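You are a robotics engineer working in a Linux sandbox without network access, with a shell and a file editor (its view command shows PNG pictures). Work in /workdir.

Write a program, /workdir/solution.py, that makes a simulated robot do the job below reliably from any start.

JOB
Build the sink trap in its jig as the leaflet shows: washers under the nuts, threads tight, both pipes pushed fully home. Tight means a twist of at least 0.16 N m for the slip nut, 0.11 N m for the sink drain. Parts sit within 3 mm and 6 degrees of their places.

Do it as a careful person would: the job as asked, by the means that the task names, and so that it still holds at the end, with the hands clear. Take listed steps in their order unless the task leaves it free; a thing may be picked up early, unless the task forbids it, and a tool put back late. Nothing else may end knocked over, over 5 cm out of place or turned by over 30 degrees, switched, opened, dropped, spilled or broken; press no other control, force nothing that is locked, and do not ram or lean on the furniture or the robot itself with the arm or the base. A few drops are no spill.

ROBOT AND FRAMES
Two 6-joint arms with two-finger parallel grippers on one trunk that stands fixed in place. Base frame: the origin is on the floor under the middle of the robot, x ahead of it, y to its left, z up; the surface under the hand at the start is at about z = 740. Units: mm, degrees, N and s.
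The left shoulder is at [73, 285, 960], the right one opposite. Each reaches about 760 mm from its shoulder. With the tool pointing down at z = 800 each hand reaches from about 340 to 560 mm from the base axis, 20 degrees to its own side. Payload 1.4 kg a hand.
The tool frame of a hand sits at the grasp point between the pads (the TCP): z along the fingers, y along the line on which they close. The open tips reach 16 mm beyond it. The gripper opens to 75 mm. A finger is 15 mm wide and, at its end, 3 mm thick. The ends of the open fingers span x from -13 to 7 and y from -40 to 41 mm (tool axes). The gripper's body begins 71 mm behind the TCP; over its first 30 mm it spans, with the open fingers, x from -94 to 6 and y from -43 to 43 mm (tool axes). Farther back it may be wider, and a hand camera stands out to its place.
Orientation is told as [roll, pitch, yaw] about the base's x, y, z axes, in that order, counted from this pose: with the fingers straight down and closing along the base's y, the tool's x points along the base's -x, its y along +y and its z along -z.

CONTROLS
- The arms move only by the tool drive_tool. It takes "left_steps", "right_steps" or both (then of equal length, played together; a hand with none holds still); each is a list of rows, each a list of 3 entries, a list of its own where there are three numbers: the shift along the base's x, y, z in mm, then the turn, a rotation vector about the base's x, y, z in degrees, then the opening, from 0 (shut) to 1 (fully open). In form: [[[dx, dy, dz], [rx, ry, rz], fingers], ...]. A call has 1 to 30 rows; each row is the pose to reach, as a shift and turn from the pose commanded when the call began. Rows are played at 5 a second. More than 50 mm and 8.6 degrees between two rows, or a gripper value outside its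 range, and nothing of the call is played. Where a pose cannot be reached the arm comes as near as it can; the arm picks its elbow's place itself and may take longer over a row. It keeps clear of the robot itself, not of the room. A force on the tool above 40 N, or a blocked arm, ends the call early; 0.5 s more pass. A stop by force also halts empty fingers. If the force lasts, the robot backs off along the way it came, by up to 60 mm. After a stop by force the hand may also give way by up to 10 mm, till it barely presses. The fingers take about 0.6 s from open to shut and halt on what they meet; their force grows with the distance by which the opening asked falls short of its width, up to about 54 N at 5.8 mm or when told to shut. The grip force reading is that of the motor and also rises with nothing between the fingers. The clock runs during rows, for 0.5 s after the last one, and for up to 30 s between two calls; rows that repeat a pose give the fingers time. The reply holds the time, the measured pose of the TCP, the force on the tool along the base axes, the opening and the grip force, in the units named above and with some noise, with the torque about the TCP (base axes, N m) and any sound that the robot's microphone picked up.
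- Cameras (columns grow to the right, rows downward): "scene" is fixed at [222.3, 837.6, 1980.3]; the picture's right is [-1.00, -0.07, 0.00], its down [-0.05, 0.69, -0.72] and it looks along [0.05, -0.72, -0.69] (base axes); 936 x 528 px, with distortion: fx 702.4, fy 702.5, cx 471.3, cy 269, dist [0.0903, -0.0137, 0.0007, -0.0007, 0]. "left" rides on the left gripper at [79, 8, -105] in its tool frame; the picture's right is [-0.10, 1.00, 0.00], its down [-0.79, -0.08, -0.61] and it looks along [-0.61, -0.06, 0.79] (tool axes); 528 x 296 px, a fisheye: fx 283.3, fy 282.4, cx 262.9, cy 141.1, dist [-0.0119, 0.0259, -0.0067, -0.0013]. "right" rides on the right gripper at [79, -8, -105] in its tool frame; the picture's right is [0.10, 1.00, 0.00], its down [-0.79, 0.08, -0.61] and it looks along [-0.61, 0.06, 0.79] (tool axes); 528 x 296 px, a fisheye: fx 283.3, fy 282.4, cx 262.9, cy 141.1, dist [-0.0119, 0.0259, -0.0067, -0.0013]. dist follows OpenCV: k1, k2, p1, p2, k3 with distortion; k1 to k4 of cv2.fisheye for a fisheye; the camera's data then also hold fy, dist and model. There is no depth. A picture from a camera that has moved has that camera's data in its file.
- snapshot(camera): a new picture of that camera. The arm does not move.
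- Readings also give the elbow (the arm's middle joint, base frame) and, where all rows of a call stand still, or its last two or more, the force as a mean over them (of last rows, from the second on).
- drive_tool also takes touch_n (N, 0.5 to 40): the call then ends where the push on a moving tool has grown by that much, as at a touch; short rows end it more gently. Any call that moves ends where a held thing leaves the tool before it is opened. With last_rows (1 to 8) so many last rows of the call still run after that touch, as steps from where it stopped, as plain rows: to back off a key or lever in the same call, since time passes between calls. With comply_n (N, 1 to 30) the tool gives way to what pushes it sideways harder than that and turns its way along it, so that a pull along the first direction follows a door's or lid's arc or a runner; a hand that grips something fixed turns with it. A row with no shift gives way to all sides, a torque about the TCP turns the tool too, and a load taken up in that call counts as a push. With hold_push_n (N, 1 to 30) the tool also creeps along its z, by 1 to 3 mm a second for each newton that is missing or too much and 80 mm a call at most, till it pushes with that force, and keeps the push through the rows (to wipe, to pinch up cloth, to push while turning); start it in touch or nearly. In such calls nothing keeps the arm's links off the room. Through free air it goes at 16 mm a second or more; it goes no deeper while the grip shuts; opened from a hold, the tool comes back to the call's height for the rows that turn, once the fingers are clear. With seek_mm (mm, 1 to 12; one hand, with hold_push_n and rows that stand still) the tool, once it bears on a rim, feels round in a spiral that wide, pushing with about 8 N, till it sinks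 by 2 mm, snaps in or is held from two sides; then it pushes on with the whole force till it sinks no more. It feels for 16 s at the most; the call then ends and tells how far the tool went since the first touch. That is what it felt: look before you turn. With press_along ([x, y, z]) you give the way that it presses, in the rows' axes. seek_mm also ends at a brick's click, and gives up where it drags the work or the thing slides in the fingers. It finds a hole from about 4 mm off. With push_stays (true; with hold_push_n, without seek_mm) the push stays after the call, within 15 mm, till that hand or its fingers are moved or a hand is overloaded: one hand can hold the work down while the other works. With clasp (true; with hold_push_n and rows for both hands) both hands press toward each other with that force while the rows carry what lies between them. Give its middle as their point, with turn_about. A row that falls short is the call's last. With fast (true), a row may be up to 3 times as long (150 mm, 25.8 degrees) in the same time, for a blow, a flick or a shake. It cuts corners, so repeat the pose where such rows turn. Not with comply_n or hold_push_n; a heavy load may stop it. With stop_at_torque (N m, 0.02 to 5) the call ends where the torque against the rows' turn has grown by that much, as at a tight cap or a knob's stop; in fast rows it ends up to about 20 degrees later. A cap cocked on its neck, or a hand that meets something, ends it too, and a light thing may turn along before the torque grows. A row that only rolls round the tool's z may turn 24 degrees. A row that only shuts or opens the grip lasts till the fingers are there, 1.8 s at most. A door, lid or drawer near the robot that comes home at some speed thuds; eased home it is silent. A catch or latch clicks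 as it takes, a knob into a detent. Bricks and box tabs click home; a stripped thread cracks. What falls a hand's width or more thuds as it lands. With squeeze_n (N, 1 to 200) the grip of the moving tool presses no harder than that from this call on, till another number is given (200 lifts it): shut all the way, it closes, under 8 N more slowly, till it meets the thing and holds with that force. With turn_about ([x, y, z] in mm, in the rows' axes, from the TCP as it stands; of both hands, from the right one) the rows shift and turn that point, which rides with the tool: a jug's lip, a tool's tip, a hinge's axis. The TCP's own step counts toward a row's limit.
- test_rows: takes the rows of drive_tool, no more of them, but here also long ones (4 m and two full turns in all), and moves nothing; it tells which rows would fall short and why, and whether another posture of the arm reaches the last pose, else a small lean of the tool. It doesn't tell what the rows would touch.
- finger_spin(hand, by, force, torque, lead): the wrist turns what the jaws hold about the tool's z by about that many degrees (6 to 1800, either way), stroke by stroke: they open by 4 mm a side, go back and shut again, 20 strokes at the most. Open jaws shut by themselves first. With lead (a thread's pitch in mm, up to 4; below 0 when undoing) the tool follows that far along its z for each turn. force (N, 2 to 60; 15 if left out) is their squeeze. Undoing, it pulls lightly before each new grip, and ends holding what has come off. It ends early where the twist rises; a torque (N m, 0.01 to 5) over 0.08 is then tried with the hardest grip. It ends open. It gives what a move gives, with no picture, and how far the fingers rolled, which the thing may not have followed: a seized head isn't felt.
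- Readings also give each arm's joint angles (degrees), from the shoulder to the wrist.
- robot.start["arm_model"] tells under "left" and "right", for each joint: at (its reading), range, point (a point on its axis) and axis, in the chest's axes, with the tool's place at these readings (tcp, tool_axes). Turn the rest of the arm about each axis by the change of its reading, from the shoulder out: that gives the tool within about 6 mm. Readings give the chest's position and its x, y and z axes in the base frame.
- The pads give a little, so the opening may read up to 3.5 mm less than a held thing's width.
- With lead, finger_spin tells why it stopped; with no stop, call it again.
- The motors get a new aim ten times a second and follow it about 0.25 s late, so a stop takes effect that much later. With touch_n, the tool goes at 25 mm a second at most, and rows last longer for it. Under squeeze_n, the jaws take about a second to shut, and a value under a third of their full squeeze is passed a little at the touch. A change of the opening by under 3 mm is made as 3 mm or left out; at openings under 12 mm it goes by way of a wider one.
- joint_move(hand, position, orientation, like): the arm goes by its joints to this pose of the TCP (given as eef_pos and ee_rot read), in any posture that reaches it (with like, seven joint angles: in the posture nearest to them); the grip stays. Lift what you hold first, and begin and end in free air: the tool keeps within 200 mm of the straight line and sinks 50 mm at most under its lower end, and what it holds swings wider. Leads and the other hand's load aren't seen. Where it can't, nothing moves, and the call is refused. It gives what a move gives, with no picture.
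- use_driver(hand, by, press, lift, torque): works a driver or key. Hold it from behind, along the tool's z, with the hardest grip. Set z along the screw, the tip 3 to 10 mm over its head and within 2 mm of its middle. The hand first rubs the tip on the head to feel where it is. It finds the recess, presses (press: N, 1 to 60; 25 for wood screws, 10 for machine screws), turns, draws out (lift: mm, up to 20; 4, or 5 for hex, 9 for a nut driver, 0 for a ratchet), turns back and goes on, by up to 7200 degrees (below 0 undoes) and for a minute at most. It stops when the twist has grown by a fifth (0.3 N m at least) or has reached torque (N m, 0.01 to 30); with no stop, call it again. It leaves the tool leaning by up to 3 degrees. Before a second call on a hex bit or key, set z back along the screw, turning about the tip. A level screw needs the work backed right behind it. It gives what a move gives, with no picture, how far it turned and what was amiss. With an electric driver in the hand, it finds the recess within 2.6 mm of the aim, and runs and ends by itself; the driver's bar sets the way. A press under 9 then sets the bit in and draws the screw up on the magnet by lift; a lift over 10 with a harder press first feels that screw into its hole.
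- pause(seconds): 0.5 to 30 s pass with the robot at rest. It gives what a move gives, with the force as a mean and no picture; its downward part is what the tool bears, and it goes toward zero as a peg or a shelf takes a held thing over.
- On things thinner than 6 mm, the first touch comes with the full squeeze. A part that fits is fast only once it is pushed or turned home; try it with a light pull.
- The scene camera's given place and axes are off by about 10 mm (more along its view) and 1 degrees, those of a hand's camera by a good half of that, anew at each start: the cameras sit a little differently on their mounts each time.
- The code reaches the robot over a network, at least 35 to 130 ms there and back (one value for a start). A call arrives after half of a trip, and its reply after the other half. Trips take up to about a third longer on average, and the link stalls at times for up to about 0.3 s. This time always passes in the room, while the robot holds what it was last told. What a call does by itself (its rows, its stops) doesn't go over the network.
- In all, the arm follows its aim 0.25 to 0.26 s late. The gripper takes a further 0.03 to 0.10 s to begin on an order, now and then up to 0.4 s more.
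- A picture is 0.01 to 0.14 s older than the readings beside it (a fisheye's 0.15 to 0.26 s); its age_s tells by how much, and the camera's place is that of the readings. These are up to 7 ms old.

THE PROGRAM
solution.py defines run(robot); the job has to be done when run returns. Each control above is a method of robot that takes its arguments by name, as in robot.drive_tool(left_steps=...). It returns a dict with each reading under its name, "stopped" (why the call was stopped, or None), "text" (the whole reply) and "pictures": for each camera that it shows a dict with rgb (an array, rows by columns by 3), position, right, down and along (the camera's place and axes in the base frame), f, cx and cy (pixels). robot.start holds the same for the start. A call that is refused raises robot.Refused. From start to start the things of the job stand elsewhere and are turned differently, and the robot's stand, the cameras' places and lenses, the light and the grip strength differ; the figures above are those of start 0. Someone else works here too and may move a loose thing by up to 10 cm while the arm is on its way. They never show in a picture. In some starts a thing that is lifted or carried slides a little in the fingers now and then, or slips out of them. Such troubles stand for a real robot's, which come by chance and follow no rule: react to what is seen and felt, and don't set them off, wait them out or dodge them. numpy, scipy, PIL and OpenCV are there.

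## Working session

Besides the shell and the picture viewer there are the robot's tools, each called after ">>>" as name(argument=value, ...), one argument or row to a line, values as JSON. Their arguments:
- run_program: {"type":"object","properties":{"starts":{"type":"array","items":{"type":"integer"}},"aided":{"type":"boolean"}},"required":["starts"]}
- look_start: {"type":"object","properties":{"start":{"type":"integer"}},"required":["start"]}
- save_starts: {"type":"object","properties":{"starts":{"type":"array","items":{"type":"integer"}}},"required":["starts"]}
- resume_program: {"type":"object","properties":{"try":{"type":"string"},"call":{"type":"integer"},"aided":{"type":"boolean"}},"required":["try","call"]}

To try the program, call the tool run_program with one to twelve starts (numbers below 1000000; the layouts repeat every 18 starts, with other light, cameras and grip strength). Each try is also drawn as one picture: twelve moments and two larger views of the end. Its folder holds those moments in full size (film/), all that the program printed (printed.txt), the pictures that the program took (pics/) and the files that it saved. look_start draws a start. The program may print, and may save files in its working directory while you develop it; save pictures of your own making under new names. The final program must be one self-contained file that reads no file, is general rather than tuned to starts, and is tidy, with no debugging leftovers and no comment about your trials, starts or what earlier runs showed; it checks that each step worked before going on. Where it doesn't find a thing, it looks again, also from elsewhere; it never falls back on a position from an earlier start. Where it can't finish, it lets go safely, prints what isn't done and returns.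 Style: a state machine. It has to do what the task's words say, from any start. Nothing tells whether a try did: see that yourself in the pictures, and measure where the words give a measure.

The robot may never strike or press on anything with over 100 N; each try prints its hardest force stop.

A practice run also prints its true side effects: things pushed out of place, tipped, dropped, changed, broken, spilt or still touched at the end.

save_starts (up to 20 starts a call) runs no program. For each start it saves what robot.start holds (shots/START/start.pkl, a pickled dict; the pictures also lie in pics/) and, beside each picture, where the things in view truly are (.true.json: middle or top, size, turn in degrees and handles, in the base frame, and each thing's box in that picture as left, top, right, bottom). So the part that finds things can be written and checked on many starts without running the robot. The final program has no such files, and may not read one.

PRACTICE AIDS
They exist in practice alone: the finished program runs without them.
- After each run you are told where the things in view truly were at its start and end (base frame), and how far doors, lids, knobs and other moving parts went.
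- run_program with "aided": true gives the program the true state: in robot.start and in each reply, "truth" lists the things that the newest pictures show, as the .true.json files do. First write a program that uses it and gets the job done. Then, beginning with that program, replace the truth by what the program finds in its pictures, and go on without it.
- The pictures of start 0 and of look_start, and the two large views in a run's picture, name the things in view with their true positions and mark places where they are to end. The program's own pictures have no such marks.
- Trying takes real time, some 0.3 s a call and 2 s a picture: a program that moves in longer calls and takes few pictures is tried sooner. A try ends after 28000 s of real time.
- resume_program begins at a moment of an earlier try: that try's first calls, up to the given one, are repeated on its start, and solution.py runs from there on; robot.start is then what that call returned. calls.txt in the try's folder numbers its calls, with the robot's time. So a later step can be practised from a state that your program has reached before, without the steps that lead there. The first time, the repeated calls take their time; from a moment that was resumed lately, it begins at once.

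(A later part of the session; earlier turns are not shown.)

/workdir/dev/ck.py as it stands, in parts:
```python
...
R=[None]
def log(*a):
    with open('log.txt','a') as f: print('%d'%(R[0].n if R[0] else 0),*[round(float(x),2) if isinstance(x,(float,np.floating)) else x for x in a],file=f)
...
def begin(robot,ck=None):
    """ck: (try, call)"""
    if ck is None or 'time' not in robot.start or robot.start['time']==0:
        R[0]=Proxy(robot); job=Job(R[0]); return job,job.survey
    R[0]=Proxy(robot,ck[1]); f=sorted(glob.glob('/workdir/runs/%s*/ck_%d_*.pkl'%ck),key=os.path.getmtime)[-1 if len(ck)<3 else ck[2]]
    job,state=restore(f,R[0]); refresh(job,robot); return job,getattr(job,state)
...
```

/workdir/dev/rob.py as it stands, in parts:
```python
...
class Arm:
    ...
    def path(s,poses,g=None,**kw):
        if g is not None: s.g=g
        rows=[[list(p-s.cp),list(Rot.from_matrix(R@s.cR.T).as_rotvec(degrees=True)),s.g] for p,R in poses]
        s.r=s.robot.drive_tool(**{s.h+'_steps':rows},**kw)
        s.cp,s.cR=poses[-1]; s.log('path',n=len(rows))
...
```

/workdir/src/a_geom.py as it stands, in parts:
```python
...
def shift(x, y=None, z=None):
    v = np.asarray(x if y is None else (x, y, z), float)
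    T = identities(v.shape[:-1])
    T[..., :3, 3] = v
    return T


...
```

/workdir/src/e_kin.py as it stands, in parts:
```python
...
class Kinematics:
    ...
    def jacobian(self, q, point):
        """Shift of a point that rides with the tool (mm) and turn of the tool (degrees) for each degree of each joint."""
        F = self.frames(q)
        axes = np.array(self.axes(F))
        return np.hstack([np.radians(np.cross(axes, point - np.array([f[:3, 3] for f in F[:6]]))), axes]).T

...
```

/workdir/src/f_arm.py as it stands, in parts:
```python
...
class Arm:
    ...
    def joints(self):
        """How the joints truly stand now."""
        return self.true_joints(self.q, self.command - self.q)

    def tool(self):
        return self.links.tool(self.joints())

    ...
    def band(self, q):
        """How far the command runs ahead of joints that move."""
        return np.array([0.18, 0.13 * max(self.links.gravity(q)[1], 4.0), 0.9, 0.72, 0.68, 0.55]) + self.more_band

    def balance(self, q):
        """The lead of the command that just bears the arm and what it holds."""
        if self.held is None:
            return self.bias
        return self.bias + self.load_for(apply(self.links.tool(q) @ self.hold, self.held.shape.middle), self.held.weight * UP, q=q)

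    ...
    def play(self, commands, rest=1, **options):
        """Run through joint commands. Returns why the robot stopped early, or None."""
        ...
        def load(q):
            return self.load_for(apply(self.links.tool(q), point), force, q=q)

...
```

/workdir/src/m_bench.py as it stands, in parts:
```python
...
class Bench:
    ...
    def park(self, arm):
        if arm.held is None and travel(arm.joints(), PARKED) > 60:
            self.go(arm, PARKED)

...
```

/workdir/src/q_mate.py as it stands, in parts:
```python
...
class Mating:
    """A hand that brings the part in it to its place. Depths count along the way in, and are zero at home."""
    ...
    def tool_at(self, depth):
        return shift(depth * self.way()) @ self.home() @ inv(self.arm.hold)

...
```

>>> resume_program(
  try="029_start3",
  call=241,
  aided=true,
)

```text
start 3: the program ran to its end; ended at 698 s after 172 calls; force stops 0; side effects: tr nut1 is still touched; picture: runs/033_start3/film.png
truly, at the start (base frame, mm): trap bend middle [462.0, 214.0, 760.0], turned -86.0 degrees; slip washer middle [400.0, -109.0, 767.0], turned -110.0 degrees; slip washer middle [375.0, -175.0, 767.0], turned -110.0 degrees; wall flange middle [515.0, 473.0, 748.0], turned 51.0 degrees; tailpiece gasket middle [351.0, -241.0, 767.0], turned -110.0 degrees; drain strainer middle [650.0, -163.0, 757.0], turned -48.0 degrees; slip nut middle [326.0, 272.0, 750.0], turned 149.0 degrees; slip nut middle [370.0, 443.0, 750.0], turned 153.0 degrees; chrome tailpiece middle [613.0, -283.0, 756.0], turned 68.0 degrees; wall arm middle [467.0, -449.0, 756.0], turned -23.0 degrees; sink drain middle [591.0, 356.0, 759.0], turned -114.0 degrees; peg board middle [407.0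, -192.0, 757.0], turned -110.0 degrees
truly, at the end (base frame, mm): trap bend middle [510.0, 25.0, 817.0], turned -90.0 degrees; slip washer middle [508.0, -14.0, 865.0], turned -112.0 degrees; slip washer middle [508.0, 67.0, 882.0], turned -79.0 degrees; wall flange middle [515.0, 473.0, 748.0], turned 51.0 degrees; tailpiece gasket middle [351.0, -241.0, 767.0], turned -110.0 degrees; drain strainer middle [650.0, -163.0, 757.0], turned -48.0 degrees; slip nut middle [326.0, 272.0, 750.0], turned 149.0 degrees; slip nut middle [510.0, 67.0, 908.0], turned 101.0 degrees; chrome tailpiece middle [613.0, -283.0, 756.0], turned 68.0 degrees; wall arm middle [467.0, -449.0, 756.0], turned -23.0 degrees; sink drain middle [591.0, 356.0, 759.0], turned -114.0 degrees; trap leaflet middle [768.0, 150.0, 873.0], turned -90.0 degrees; peg board middle [407.0, -192.0, 757.0], turned -110.0 degrees
```

```bash
cd /workdir/runs; d=$(ls -d 033*); grep -v "#\|STATE" $d/log.txt | cut -c1-200 | tail -n +7
```

```text
248    advance 0 depth 1.9 side 0.2 tilt 1.4 F [ 2. -1.  2.] w 37.1
249    advance 0 depth 1.8 side 0.8 tilt 1.4 F [ 2. -1.  0.] w 37.1
250    look depth 1.9 side 0.5 tilt 1.2 F [ 2. -1.  0.] w 37.1
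250 washer 509 66 883 y-79 t1 bend 510 25 817 y-90 t1
253 released [ 0.2  0.3 -2.  -0.8  1.2  0. ] washer 508 66 882 y-79 t2
256 released [ 0.1  0.4 -2.  -0.9  1.4  0. ] washer 508 66 882 y-79 t2
258 released [ 0.3  0.6 -2.  -1.   1.6 -0. ] washer 508 66 882 y-79 t2
258 PLAN slip washer pick r z15 t22 j3=116 o22 | place r z15 t22 j3=54 o22
262   spotted slip washer 0.81 [-0.9  1.6  0.4  1.  -0.7 -0.1]
273   reached 1.06 [-0.2 -0.1  0.7 -0.9  0.9 -0. ]
274   closed 37.1 38 7.1
276 PLAN slip washer put r z14 t23 j3=94 o22 | pick r z15 t22 j3=91 o22 | place r z15 t22 j3=54 o22
285 PLAN slip washer pick r z15 t22 j3=91 o22 | place r z15 t22 j3=54 o22
288   spotted slip washer 0.9 [-0.5  0.   2.4  0.1  0.2 -0. ]
296   reached 0.98 [ 0.6 -0.8 -0.  -0.9 -0.4 -0.2]
297   closed 37.1 38 6.9
299 PLAN slip washer put r z15 t22 j3=114 o22 | pick r z15 t22 j3=113 o22 | place r z15 t22 j3=54 o22
309 PLAN slip washer pick r z15 t22 j3=113 o22 | place r z15 t22 j3=54 o22
312   spotted slip washer 0.9 [ 0.3 -1.5  2.3  0.1  0.1 -0. ]
322   reached 0.96 [ 0.8  0.4 -0.4 -0.6  0.6 -0.2]
323   closed 37.1 38 5.8
325 PLAN slip washer place r z15 t23 j3=55 o22
328    look depth -17.4 side 3.1 tilt 0.8 F [-0.  0.  2.] w 37.1
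335    look depth -10.9 side 0.2 tilt 0.7 F [2. 2. 0.] w 37.1
344    look depth -5.6 side 0.7 tilt 1.2 F [-1. -0. -1.] w 37.1
350    look depth -5.6 side 0.9 tilt 1.0 F [-1. -1. -1.] w 37.1
352    look depth -5.6 side 0.1 tilt 1.4 F [-1. -1. -0.] w 37.1
353    advance 0 depth -2.9 side 1.5 tilt 1.5 F [0. 1. 0.] w 37.1
354    advance 0 depth -3.3 side 0.5 tilt 1.7 F [-4. -2. -1.] w 37.1
355    advance 0 depth -6.7 side 2.4 tilt 1.4 F [-3. -3. -2.] w 37.1
356    advance 0 depth -6.6 side 1.5 tilt 1.3 F [ 0. -1. -1.] w 37.1
357    look depth -6.6 side 0.4 tilt 1.3 F [ 0. -1. -1.] w 37.1
357 washer 508 -15 873 y-111 t1 bend 510 25 817 y-90 t2
360 released [-0.3  2.7  7.8 -2.3 -3.  -0. ] washer 508 -14 864 y-112 t4
363 released [-0.2  2.7  8.  -1.6 -3.2 -0. ] washer 508 -14 864 y-112 t4
365 released [-0.4  2.8  8.1 -1.4 -3.2  0. ] washer 508 -14 864 y-112 t4
365 PLAN slip nut pick l z15 t14 j3=122 o22 | place l z15 t16 j3=51 o22
369   spotted slip nut 0.85 [-1.9  1.8  2.4  1.2 -1.3  0.1]
375   reached 0.63 [ 1.4  0.5 -0.3  0.   0.3 -0.1]
376   closed 49.9 51 59.2
378 PLAN slip nut place l z16 t17 j3=54 o22
381    look depth -24.3 side 2.2 tilt 0.5 F [ 1. -1.  1.] w 49.9
386    look depth -18.5 side 0.5 tilt 0.3 F [ 1. -0.  1.] w 49.9
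395    look depth -18.1 side 4.5 tilt 0.1 F [-2.  1. -1.] w 49.9
404    look depth -16.1 side 2.6 tilt 1.3 F [-5.  2. -2.] w 49.9
413    look depth -20.2 side 2.4 tilt 0.8 F [1. 1. 1.] w 49.9
413 nut 510 67 908 y101 t0 bend 510 25 817 y-90 t2
```

```bash
cd /workdir; cat > solution.py <<'E'
import sys; sys.path.insert(0,'/workdir/dev')
from ck import *
def run(robot):
    job,state=begin(robot,('033_start3',378))
    b=job.bench; a=job.move.arm; m=Mating(b,job.part,job.move)
    b.park(a.other); b.go(a,a.links.joints(m.tool_at(-55)))
    log('q',a.q,'band',a.band(a.q),'bias',a.bias,'more',a.more_tap.round(2).tolist())
    rng=np.random.default_rng(1); q0=a.q.copy(); out=[]
    for k,a0,N,end in ((1.4,.45,10,.7),(1.8,.6,10,.5),(1.8,.6,20,.5),(2.3,.8,10,.4),(2.3,.8,20,.4),(3,1,14,.3)):
        E=[]
        for i in range(7):
            goal=q0+rng.uniform(-.6,.6,6); c=goal+a.balance(goal); A=k*a.band(a.q)+a0; before=a.q
            a.play([c+(-1)**j*A*s for j,s in enumerate(np.linspace(1,end,N))]+[c],rest=0)
            E.append(a.q-goal); out.append((k,N,before,goal,a.q))
        E=np.array(E); log(k,a0,N,'mean',E.mean(0),'sd',E.std(0))
    for i in range(14):
        goal=q0+rng.uniform(-.6,.6,6); before=a.q; a.tap(goal-a.q); log('tap',goal-before,a.q-goal)
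    pickle.dump(out,open('dither.pkl','wb'))
E
```

```text
(no output)
```

>>> resume_program(
  try="033_start3",
  call=378,
)

```text
start 3: the program ran to its end; ended at 1001 s after 78 calls; force stops 0; side effects: tr nut1 is still touched; picture: runs/034_start3/film.png
truly, at the start (base frame, mm): trap bend middle [462.0, 214.0, 760.0], turned -86.0 degrees; slip washer middle [400.0, -109.0, 767.0], turned -110.0 degrees; slip washer middle [375.0, -175.0, 767.0], turned -110.0 degrees; wall flange middle [515.0, 473.0, 748.0], turned 51.0 degrees; tailpiece gasket middle [351.0, -241.0, 767.0], turned -110.0 degrees; drain strainer middle [650.0, -163.0, 757.0], turned -48.0 degrees; slip nut middle [326.0, 272.0, 750.0], turned 149.0 degrees; slip nut middle [370.0, 443.0, 750.0], turned 153.0 degrees; chrome tailpiece middle [613.0, -283.0, 756.0], turned 68.0 degrees; wall arm middle [467.0, -449.0, 756.0], turned -23.0 degrees; sink drain middle [591.0, 356.0, 759.0], turned -114.0 degrees; peg board middle [407.0, -192.0, 757.0], turned -110.0 degrees
truly, at the end (base frame, mm): trap bend middle [510.0, 25.0, 817.0], turned -90.0 degrees; slip washer middle [508.0, -12.0, 865.0], turned -112.0 degrees; slip washer middle [508.0, 69.0, 880.0], turned -77.0 degrees; wall flange middle [515.0, 473.0, 748.0], turned 51.0 degrees; tailpiece gasket middle [351.0, -241.0, 767.0], turned -110.0 degrees; drain strainer middle [650.0, -163.0, 757.0], turned -48.0 degrees; slip nut middle [326.0, 272.0, 750.0], turned 149.0 degrees; slip nut middle [505.0, 66.0, 937.0], turned 103.0 degrees; chrome tailpiece middle [613.0, -283.0, 756.0], turned 68.0 degrees; wall arm middle [467.0, -449.0, 756.0], turned -23.0 degrees; sink drain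 middle [591.0, 356.0, 759.0], turned -114.0 degrees; trap leaflet middle [768.0, 150.0, 873.0], turned -90.0 degrees; peg board middle [407.0, -192.0, 757.0], turned -110.0 degrees
```

```bash
cd /workdir/runs; d=$(ls -d 034*); cat $d/log.txt | cut -c1-250; cat $d/printed.txt | tail -5
```

```text
379 q [27.84 50.29 37.19 74.19 90.38  5.67] band [0.34 1.52 0.83 0.84 0.66 0.56] bias [ 0.05 -0.07 -0.18  0.07  0.03 -0.06] more [[-0.02, 0.16, 0.0, 0.43, -0.29, -0.11], [0.0, -0.34, -0.08, -0.29, -0.57, -0.13]]
386 1.4 0.45 10 mean [ 0.06  0.28 -1.32  0.44  0.04 -0.11] sd [0.07 0.78 0.7  0.55 0.08 0.07]
393 1.8 0.6 10 mean [ 0.11 -0.05 -0.9   0.03  0.06 -0.08] sd [0.07 0.32 1.43 0.53 0.03 0.09]
407 1.8 0.6 20 mean [-0.04  0.26 -0.3   0.26  0.05 -0.17] sd [0.09 0.24 0.89 0.34 0.08 0.08]
414 2.3 0.8 10 mean [ 0.15  0.47 -0.88  0.47  0.12  0.  ] sd [0.08 0.68 1.68 0.76 0.04 0.07]
428 2.3 0.8 20 mean [ 0.04  0.   -0.43  0.09 -0.02 -0.17] sd [0.08 0.47 1.35 0.65 0.08 0.1 ]
442 3 1 14 mean [ 0.05  0.22 -0.27  0.2   0.03 -0.12] sd [0.08 0.54 0.9  0.39 0.05 0.07]
443 tap [ 0.11  0.68 -1.13 -0.53 -0.75  0.17] [ 0.05 -0.53  0.04 -0.22  0.09 -0.07]
444 tap [-0.31  0.2   0.33  0.82  0.27 -0.01] [-0.19  0.14 -0.43  0.55 -0.05 -0.31]
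445 tap [ 0.92 -0.56 -0.01 -0.46  0.57  0.69] [ 0.27 -0.65 -0.6  -0.34 -0.09  0.18]
446 tap [-1.1   1.04  0.9   0.24 -0.31 -0.49] [0.28 0.25 0.89 0.04 0.02 0.1 ]
447 tap [ 0.67  0.03 -1.16 -0.95  0.03 -0.09] [ 0.24 -0.03  0.77 -0.63  0.14 -0.08]
448 tap [-0.6   0.03 -0.87  1.47  0.25  1.07] [ 0.15 -0.04 -1.35  0.42 -0.02 -0.18]
449 tap [-0.1   0.13  1.51 -1.36 -0.85  0.23] [ 0.16  1.4  -3.98  1.59  0.03  0.07]
450 tap [-0.19 -1.09  4.2  -0.71 -0.03 -1.03] [ 0.19  0.58 -0.79  0.43  0.04  0.15]
451 tap [-0.63 -1.06  1.03 -0.73  0.39  0.34] [-0.18 -0.01  0.13  0.09  0.01 -0.16]
452 tap [ 1.   -0.1   0.2  -0.62 -0.06  0.14] [-0.11 -0.73  1.19 -0.49 -0.04 -0.05]
453 tap [-0.31  0.48 -1.72  1.56  0.36  0.08] [ 0.1  -0.13 -0.89  0.28  0.04  0.05]
454 tap [-0.77 -0.11  0.66 -1.25  0.36 -0.75] [-0.1  -0.02 -2.65  1.13 -0.17  0.1 ]
455 tap [ 0.47  0.03  3.16 -1.24 -0.93 -0.01] [-0.07  1.22 -1.98  1.15 -0.04 -0.  ]
456 tap [-0.04 -0.6   2.18 -0.89  0.3   0.9 ] [ 0.07  0.63 -0.69  0.44  0.06 -0.19]
```

```bash
cd /workdir; cat >> dev/ck.py <<'E'
def lead_read(a):
    r=R[0].last; J=a.links.jacobian(a.q,a.links.tool(a.q)[:3,3])
    return -(np.degrees(np.array(r[a.name+'_contact_force'])@J[:3])/1000+np.array(r[a.name+'_torque'])@J[3:])/STIFFNESS
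E
cat > solution.py <<'E'
import sys; sys.path.insert(0,'/workdir/dev')
from ck import *
def run(robot):
    job,state=begin(robot,('033_start3',378))
    b=job.bench; a=job.move.arm; m=Mating(b,job.part,job.move)
    b.park(a.other); b.go(a,a.links.joints(m.tool_at(-55)))
    rng=np.random.default_rng(1); q0=a.q.copy()
    def rep(w): 
        e=a.command-a.q-lead_read(a); log(w,'lead',(a.command-a.q)[1:4],'read',lead_read(a)[1:4],'cart',(a.links.jacobian(a.q,a.tool()[:3,3])@e).round(1),R[0].last['time'])
    rep('go')
    for i in range(7):
        goal=q0+rng.uniform(-.6,.6,6); before=a.q; a.tap(goal-a.q,free=False); log('tap',(goal-before)[1:4],(a.q-goal)[1:4]); rep('  ')
        a.play([a.command],rest=2); rep('  ')
    log(R[0].last['text'])
E
```

```text
(no output)
```

>>> resume_program(
  try="033_start3",
  call=378,
)

```text
start 3: the program ran to its end; ended at 679 s after 15 calls; force stops 0; side effects: tr nut1 is still touched; picture: runs/035_start3/film.png
truly, at the start (base frame, mm): trap bend middle [462.0, 214.0, 760.0], turned -86.0 degrees; slip washer middle [400.0, -109.0, 767.0], turned -110.0 degrees; slip washer middle [375.0, -175.0, 767.0], turned -110.0 degrees; wall flange middle [515.0, 473.0, 748.0], turned 51.0 degrees; tailpiece gasket middle [351.0, -241.0, 767.0], turned -110.0 degrees; drain strainer middle [650.0, -163.0, 757.0], turned -48.0 degrees; slip nut middle [326.0, 272.0, 750.0], turned 149.0 degrees; slip nut middle [370.0, 443.0, 750.0], turned 153.0 degrees; chrome tailpiece middle [613.0, -283.0, 756.0], turned 68.0 degrees; wall arm middle [467.0, -449.0, 756.0], turned -23.0 degrees; sink drain middle [591.0, 356.0, 759.0], turned -114.0 degrees; peg board middle [407.0, -192.0, 757.0],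 turned -110.0 degrees
truly, at the end (base frame, mm): trap bend middle [510.0, 25.0, 817.0], turned -90.0 degrees; slip washer middle [508.0, -14.0, 864.0], turned -112.0 degrees; slip washer middle [508.0, 66.0, 882.0], turned -79.0 degrees; wall flange middle [515.0, 473.0, 748.0], turned 51.0 degrees; tailpiece gasket middle [351.0, -241.0, 767.0], turned -110.0 degrees; drain strainer middle [650.0, -163.0, 757.0], turned -48.0 degrees; slip nut middle [326.0, 272.0, 750.0], turned 149.0 degrees; slip nut middle [513.0, 70.0, 951.0], turned 104.0 degrees; chrome tailpiece middle [613.0, -283.0, 756.0], turned 68.0 degrees; wall arm middle [467.0, -449.0, 756.0], turned -23.0 degrees; sink drain middle [591.0, 356.0, 759.0], turned -114.0 degrees; trap leaflet middle [768.0, 150.0, 873.0], turned -90.0 degrees; peg board middle [407.0, -192.0, 757.0], turned -110.0 degrees
```

```bash
cd /workdir/runs; d=$(ls -d 035*); cat $d/log.txt | cut -c1-250; cat $d/printed.txt | tail -5
```

```text
379 go lead [ 1.71 -2.02  1.24] read [ -0.65  -1.29 -10.72] cart [-45.   20.  -22.4   6.2  12.1  -0.3] 661.9
380 tap [ 0.54 -0.43  0.54] [-0.22  0.32 -0.18]
380    lead [-0.03 -0.4   0.13] read [ 0.06  0.02 -0.03] cart [-1.2 -3.5  2.6 -0.8  0.  -0.1] 663.0
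381    lead [-0.07 -0.33  0.11] read [-0.08 -0.11 -0.79] cart [-1.1  4.6  0.5  0.9  0.3  0.1] 664.2
382 tap [-0.46  0.23 -0.95] [ 0.05  0.74 -0.58]
382    lead [-0.17 -0.93  0.64] read [0.07 0.3  2.94] cart [12.  -6.6  9.1 -1.8 -3.3  0.1] 665.3
383    lead [-0.17 -0.94  0.64] read [0.42 0.61 4.39] cart [ 17.8 -11.2  14.3  -3.   -5.1   0.1] 666.5
384 tap [ 0.41 -1.04  1.08] [-0.05  0.98 -0.28]
384    lead [-0.05 -1.13  0.29] read [0.41 0.63 4.53] cart [ 20.6 -11.9  14.1  -3.2  -5.6   0.3] 667.6
385    lead [-0.05 -1.13  0.29] read [0.25 0.47 3.8 ] cart [ 16.9 -11.2  11.7  -2.6  -4.7  -0.2] 668.9
386 tap [-0.58 -0.44  0.08] [-0.43  0.12 -0.08]
386    lead [ 0.32 -0.26  0.13] read [ -0.99  -1.44 -10.28] cart [-41.8  23.9 -22.4   6.4  11.2  -0.4] 670.0
387    lead [0.24 0.34 0.11] read [-1.03 -1.32 -8.68] cart [-37.4  19.9 -23.9   5.6  10.3  -0.2] 671.3
388 tap [0.92 0.22 0.06] [ 2.   -1.85  1.5 ]
388    lead [-2.14  1.61 -1.44] read [-0.17 -0.07  0.11] cart [ 3.8  2.7  9.2 -0.5 -1.8  0.2] 672.8
389    lead [-2.13  1.62 -1.44] read [0.24 0.44 3.59] cart [17.2 -7.6 16.1 -3.  -5.5  0.2] 674.0
390 tap [-2.72  1.96 -0.9 ] [ 0.53 -1.55  0.5 ]
390    lead [-0.48  1.22 -0.28] read [-0.25 -0.45 -3.61] cart [-19.1   4.7  -7.9   2.1   4.3  -0.4] 675.2
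391    lead [-0.47  1.92 -1.02] read [-0.68 -1.06 -8.23] cart [-37.6  13.2 -19.9   4.6   9.3  -0.5] 676.5
392 tap [-0.02  2.04 -2.1 ] [ 0.02 -2.02  1.01]
392    lead [-0.1   1.67 -0.85] read [-0.72 -1.01 -7.4 ] cart [-33.   13.8 -22.2   4.6   8.7  -0.3] 677.6
393    lead [-0.11  1.69 -0.83] read [-0.69 -1.04 -7.89] cart [-36.3  12.1 -22.4   4.3   9.4  -0.4] 678.8
393 time: 678.8
left_eef_pos: [507.5, 69.5, 966.4]
left_ee_rot: [-1.8, -19.8, -20.6]
left_contact_force: [-5.1, 2.0, -2.1]
left_mean force: [-4.58, 2.26, -1.11]
left_torque: [-0.03, -0.01, 0.01]
left_gripper_width: 49.9
left_grip_force: 58.6
left_joint angles: [26.8, 50.4, 0.0, 35.1, 74.6, 90.4, 5.9]
left_elbow: [258.9, 199.1, 1128.1]
right_eef_pos: [293.5, -439.9, 1063.8]
right_ee_rot: [-3.4, -26.5, -24.4]
right_contact_force: [1.7, -0.7, 1.9]
right_mean force: [1.43, -0.62, 1.26]
right_torque: [-0.03, -0.02, -0.05]
right_gripper_width: 60.1
right_grip_force: 0.1
right_joint angles: [-29.5, -12.2, 0.0, 97.4, 68.1, 91.1, -4.6]
right_elbow: [29.0, -282.1, 1218.0]
left joints allow a turn about the tool's z of: [120.0, -110.0]
chest position: [0.1, -0.1, 959.9]
chest axes: [[1.0, 0.0, 0.0], [0.0, 1.0, 0.0], [0.0, 0.0, 1.0]]
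```

```bash
cd /workdir; cat > solution.py <<'E'
import sys; sys.path.insert(0,'/workdir/dev')
from ck import *
def run(robot):
    job,state=begin(robot,('033_start3',378))
    b=job.bench; a=job.move.arm; m=Mating(b,job.part,job.move)
    b.park(a.other); rng=np.random.default_rng(1)
    T=m.tool_at(-55)
    for dx in (0,-25,-70,-130):
        b.go(a,a.links.joints(shift(dx,0.5*dx*-1,0)@T)); q0=a.q.copy(); log('q',q0)
        c=q0+a.balance(q0); A=1.9*a.band(a.q)+.6
        def rep(w): log(w,(a.q-q0),'cart',(a.links.jacobian(a.q,a.tool()[:3,3])@(a.q-q0)).round(1)[:3])
        for i in range(4):
            a.play([c+(-1)**(j+i)*A*s for j,s in enumerate(np.linspace(1,.4,18))]+[c],rest=0); rep('dith')
        E=[]
        for i in range(6): a.play([c],rest=0); E.append((a.q-q0)[2])
        log('rest',np.array(E))
E
```

```text
(no output)
```

>>> resume_program(
  try="033_start3",
  call=378,
)

```text
start 3: the program ran to its end; ended at 818 s after 60 calls; force stops 0; side effects: tr nut1 is still touched; picture: runs/036_start3/film.png
truly, at the start (base frame, mm): trap bend middle [462.0, 214.0, 760.0], turned -86.0 degrees; slip washer middle [400.0, -109.0, 767.0], turned -110.0 degrees; slip washer middle [375.0, -175.0, 767.0], turned -110.0 degrees; wall flange middle [515.0, 473.0, 748.0], turned 51.0 degrees; tailpiece gasket middle [351.0, -241.0, 767.0], turned -110.0 degrees; drain strainer middle [650.0, -163.0, 757.0], turned -48.0 degrees; slip nut middle [326.0, 272.0, 750.0], turned 149.0 degrees; slip nut middle [370.0, 443.0, 750.0], turned 153.0 degrees; chrome tailpiece middle [613.0, -283.0, 756.0], turned 68.0 degrees; wall arm middle [467.0, -449.0, 756.0], turned -23.0 degrees; sink drain middle [591.0, 356.0, 759.0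], turned -114.0 degrees; peg board middle [407.0, -192.0, 757.0], turned -110.0 degrees
truly, at the end (base frame, mm): trap bend middle [510.0, 25.0, 817.0], turned -90.0 degrees; slip washer middle [508.0, -14.0, 864.0], turned -112.0 degrees; slip washer middle [508.0, 66.0, 882.0], turned -79.0 degrees; wall flange middle [515.0, 473.0, 748.0], turned 51.0 degrees; tailpiece gasket middle [351.0, -241.0, 767.0], turned -110.0 degrees; drain strainer middle [650.0, -163.0, 757.0], turned -48.0 degrees; slip nut middle [326.0, 272.0, 750.0], turned 149.0 degrees; slip nut middle [375.0, 130.0, 940.0], turned 103.0 degrees; chrome tailpiece middle [613.0, -283.0, 756.0], turned 68.0 degrees; wall arm middle [467.0, -449.0, 756.0], turned -23.0 degrees; sink drain middle [591.0, 356.0, 759.0], turned -114.0 degrees; peg board middle [407.0, -192.0, 757.0], turned -110.0 degrees; trap leaflet middle [768.0, 150.0, 873.0], turned -90.0 degrees
```

```bash
cd /workdir/runs; d=$(ls -d 036*); cat $d/log.txt | cut -c1-250; cat $d/printed.txt | tail -5; tail -5 $d/calls.txt | cut -c1-200
```

```text
379 q [27.67 50.66 36.53 74.59 90.39  5.68]
381 dith [-0.03  0.04 -0.63  0.53  0.03 -0.11] cart [-0.1  0.6  2.4]
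383 dith [0.17 1.16 0.2  0.33 0.1  0.02] cart [ -2.7   0.1 -10.6]
385 dith [ 0.09  0.87 -0.    0.02  0.07 -0.18] cart [-0.5 -0.2 -7.2]
387 dith [ 0.2  -0.27  1.28 -0.28  0.11  0.01] cart [-3.   0.1 -3.7]
393 rest [0.97 0.97 0.96 0.89 0.88 0.88]
394 q [27.91 39.81 55.6  66.29 90.61  5.8 ]
396 dith [ 0.25  0.04  0.86 -0.24  0.3   0.18] cart [-2.5 -0.1 -4.3]
398 dith [ 0.12 -0.04 -0.67  0.5   0.05 -0.09] cart [-0.1 -0.8  3.3]
400 dith [ 0.19 -0.3   0.15 -0.05 -0.1  -0.11] cart [-1.1 -1.4  1.6]
402 dith [-0.08 -0.18 -0.38  0.02 -0.09 -0.39] cart [1.4 0.  3.3]
408 rest [-0.18 -0.18 -0.18 -0.17 -0.12 -0.11]
409 q [28.03 26.29 77.24 58.22 91.17  5.91]
411 dith [-0.18  0.26 -0.7   0.09 -0.25 -0.49] cart [ 2.7 -0.3  1.6]
413 dith [ 0.18  0.32 -0.23 -0.32 -0.07  0.08] cart [ 1.3 -2.5 -0.9]
415 dith [0.09 0.27 0.21 0.27 0.22 0.06] cart [-1.9  0.9 -3. ]
417 dith [ 0.04  0.02  0.17 -0.42 -0.06 -0.18] cart [ 0.8 -0.8 -0.7]
423 rest [0.17 0.16 0.16 0.16 0.16 0.16]
424 q [28.08 11.02 97.74 52.76 90.7   5.98]
426 dith [ 0.25 -0.22 -0.65 -0.08 -0.02 -0.09] cart [ 2.2 -2.9  4.6]
428 dith [0.52 0.19 0.25 0.19 0.5  0.51] cart [-2.8 -1.  -2.4]
430 dith [ 0.09  0.06 -0.09  0.04  0.02 -0.2 ] cart [ 0.  -0.4  0.1]
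432 dith [ 0.4  -0.1   0.2   0.26  0.39  0.35] cart [-2.5 -0.5 -0.5]
438 rest [0.17 0.17 0.18 0.17 0.16 0.15]
434 814.5 s drive_tool
435 815.4 s drive_tool
436 816.2 s drive_tool
437 817.1 s drive_tool
438 818.0 s drive_tool
```

```bash
cd /workdir; cat > solution.py <<'E'
import sys; sys.path.insert(0,'/workdir/dev')
from ck import *
def run(robot):
    job,state=begin(robot,('033_start3',378))
    b=job.bench; a=job.move.arm; m=Mating(b,job.part,job.move)
    b.park(a.other); rng=np.random.default_rng(1)
    T=m.tool_at(-65); out=[]; a.more_tap[:]=0
    for dx in (-28,-65,-130):
        b.go(a,a.links.joints(shift(dx,0.5*dx*-1,0)@T)); q0=a.q.copy(); log('q',q0,a.bias,a.band(a.q))
        for i in range(70):
            size=rng.choice([.1,.2,.35,.6,1.],6)*(rng.random(6)<.55); way=np.sign(q0-a.q+rng.normal(size=6)*.8)
            q,c=a.q,a.command; a.tap(size*way,free=False); out.append((dx,q,c,size*way,a.q,a.command,a.band(q)))
    pickle.dump(out,open('taps.pkl','wb'))
E
```

```text
(no output)
```

>>> resume_program(
  try="033_start3",
  call=378,
)

```text
start 3: the program ran to its end; ended at 892 s after 213 calls; force stops 0; side effects: tr nut1 is still touched; picture: runs/037_start3/film.png
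truly, at the start (base frame, mm): trap bend middle [462.0, 214.0, 760.0], turned -86.0 degrees; slip washer middle [400.0, -109.0, 767.0], turned -110.0 degrees; slip washer middle [375.0, -175.0, 767.0], turned -110.0 degrees; wall flange middle [515.0, 473.0, 748.0], turned 51.0 degrees; tailpiece gasket middle [351.0, -241.0, 767.0], turned -110.0 degrees; drain strainer middle [650.0, -163.0, 757.0], turned -48.0 degrees; slip nut middle [326.0, 272.0, 750.0], turned 149.0 degrees; slip nut middle [370.0, 443.0, 750.0], turned 153.0 degrees; chrome tailpiece middle [613.0, -283.0, 756.0], turned 68.0 degrees; wall arm middle [467.0, -449.0, 756.0], turned -23.0 degrees; sink drain middle [591.0, 356.0, 759.0], turned -114.0 degrees; peg board middle [407.0, -192.0, 757.0], turned -110.0 degrees
truly, at the end (base frame, mm): trap bend middle [510.0, 25.0, 817.0], turned -90.0 degrees; slip washer middle [508.0, -14.0, 864.0], turned -112.0 degrees; slip washer middle [508.0, 66.0, 882.0], turned -79.0 degrees; wall flange middle [515.0, 473.0, 748.0], turned 51.0 degrees; tailpiece gasket middle [351.0, -241.0, 767.0], turned -110.0 degrees; drain strainer middle [650.0, -163.0, 757.0], turned -48.0 degrees; slip nut middle [326.0, 272.0, 750.0], turned 149.0 degrees; slip nut middle [377.0, 124.0, 960.0], turned 102.0 degrees; chrome tailpiece middle [613.0, -283.0, 756.0], turned 68.0 degrees; wall arm middle [467.0, -449.0, 756.0], turned -23.0 degrees; sink drain middle [591.0, 356.0, 759.0], turned -114.0 degrees; peg board middle [407.0, -192.0, 757.0], turned -110.0 degrees; trap leaflet middle [768.0, 150.0, 873.0], turned -90.0 degrees
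```

```bash
cd /workdir/runs; d=$(ls -d 0* | tail -1); echo $d; cat $d/log.txt | cut -c1-250; cd ../dev; cat > tap0.py <<'E'
from core import *
import sys
D=pickle.load(open(sys.argv[1],'rb'))
for dx in sorted({d[0] for d in D}):
    S=[d for d in D if d[0]==dx]; ch=np.array([d[3] for d in S]); mv=np.array([d[4]-d[1] for d in S]); e=mv-ch
    print(dx,'rms active',np.array([e[ch[:,j]!=0,j].std() for j in range(6)]),'idle',np.array([e[ch[:,j]==0,j].std() for j in range(6)]))
    X=np.hstack([np.sign(ch),ch,np.abs(np.sign(ch))]); 
    for j in range(6):
        idx=[1,2,3,7,8,9,12+j] if j in (1,2,3) else [0,4,5,6,10,11,12+j]
        w=np.linalg.lstsq(X[:,idx],e[:,j],rcond=None)[0]; r=e[:,j]-X[:,idx]@w
        print('  j%d'%(j+1),w,'res %.2f %.2f'%(r[ch[:,j]!=0].std(),r[ch[:,j]==0].std()))
E
python tap0.py ../runs/$d/taps.pkl
```

```text
037_start3
379 q [27.72 38.96 54.94 68.02 90.36  5.61] [ 0.07 -0.13 -0.13 -0.01  0.03 -0.06] [0.35 1.35 0.79 0.79 0.66 0.56]
450 q [27.85 27.86 72.38 61.52 90.68  5.86] [ 0.07 -0.17 -0.06 -0.06  0.03 -0.06] [0.35 1.22 0.84 0.82 0.66 0.56]
521 q [28.17 11.36 94.76 55.78 90.89  5.97] [ 0.07 -0.25  0.04 -0.11  0.03 -0.06] [0.35 0.99 0.91 0.86 0.66 0.56]
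-130 rms active [0.2  0.25 0.36 0.26 0.21 0.18] idle [0.11 0.03 0.02 0.03 0.04 0.03]
  j1 [ 0.08  0.01  0.06  0.05 -0.06 -0.02  0.17] res 0.15 0.12
  j2 [ 0.07 -0.05 -0.11  0.2   0.06  0.19 -0.16] res 0.17 0.05
  j3 [ 0.03  0.27  0.05 -0.02  0.09 -0.04  0.32] res 0.24 0.03
  j4 [-0.09  0.07  0.22  0.14 -0.1  -0.14 -0.01] res 0.19 0.06
  j5 [-0.    0.22 -0.    0.03 -0.12  0.02  0.04] res 0.10 0.05
  j6 [ 0.01  0.05  0.18 -0.03 -0.09 -0.17 -0.02] res 0.12 0.04
-65 rms active [0.17 0.21 0.39 0.3  0.22 0.15] idle [0.12 0.02 0.04 0.03 0.05 0.03]
  j1 [ 0.13  0.01  0.06 -0.09  0.02 -0.08  0.12] res 0.13 0.11
  j2 [ 0.12  0.02  0.08 -0.14 -0.03 -0.07 -0.04] res 0.19 0.04
  j3 [-0.12  0.14 -0.01  0.39  0.27 -0.    0.05] res 0.27 0.08
  j4 [ 0.1   0.19  0.28 -0.13 -0.23 -0.22  0.03] res 0.18 0.08
  j5 [ 0.03  0.24  0.02 -0.09 -0.08 -0.05  0.09] res 0.07 0.05
  j6 [ 0.    0.    0.21 -0.02  0.   -0.25 -0.02] res 0.08 0.03
-28 rms active [0.24 0.31 0.55 0.3  0.19 0.16] idle [0.12 0.03 0.31 0.1  0.03 0.03]
  j1 [ 0.04  0.08 -0.04  0.18 -0.07  0.03  0.12] res 0.19 0.12
  j2 [ 0.25  0.06 -0.08 -0.2  -0.06  0.17  0.26] res 0.26 0.05
  j3 [-0.16  0.11 -0.1   0.16  0.08  0.35 -0.07] res 0.50 0.30
  j4 [ 0.08  0.08  0.21 -0.11 -0.04 -0.26  0.1 ] res 0.26 0.12
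  j5 [-0.02  0.22 -0.02  0.   -0.12  0.03  0.06] res 0.09 0.03
  j6 [-0.02  0.04  0.15  0.03 -0.09 -0.16 -0.07] res 0.12 0.04
```

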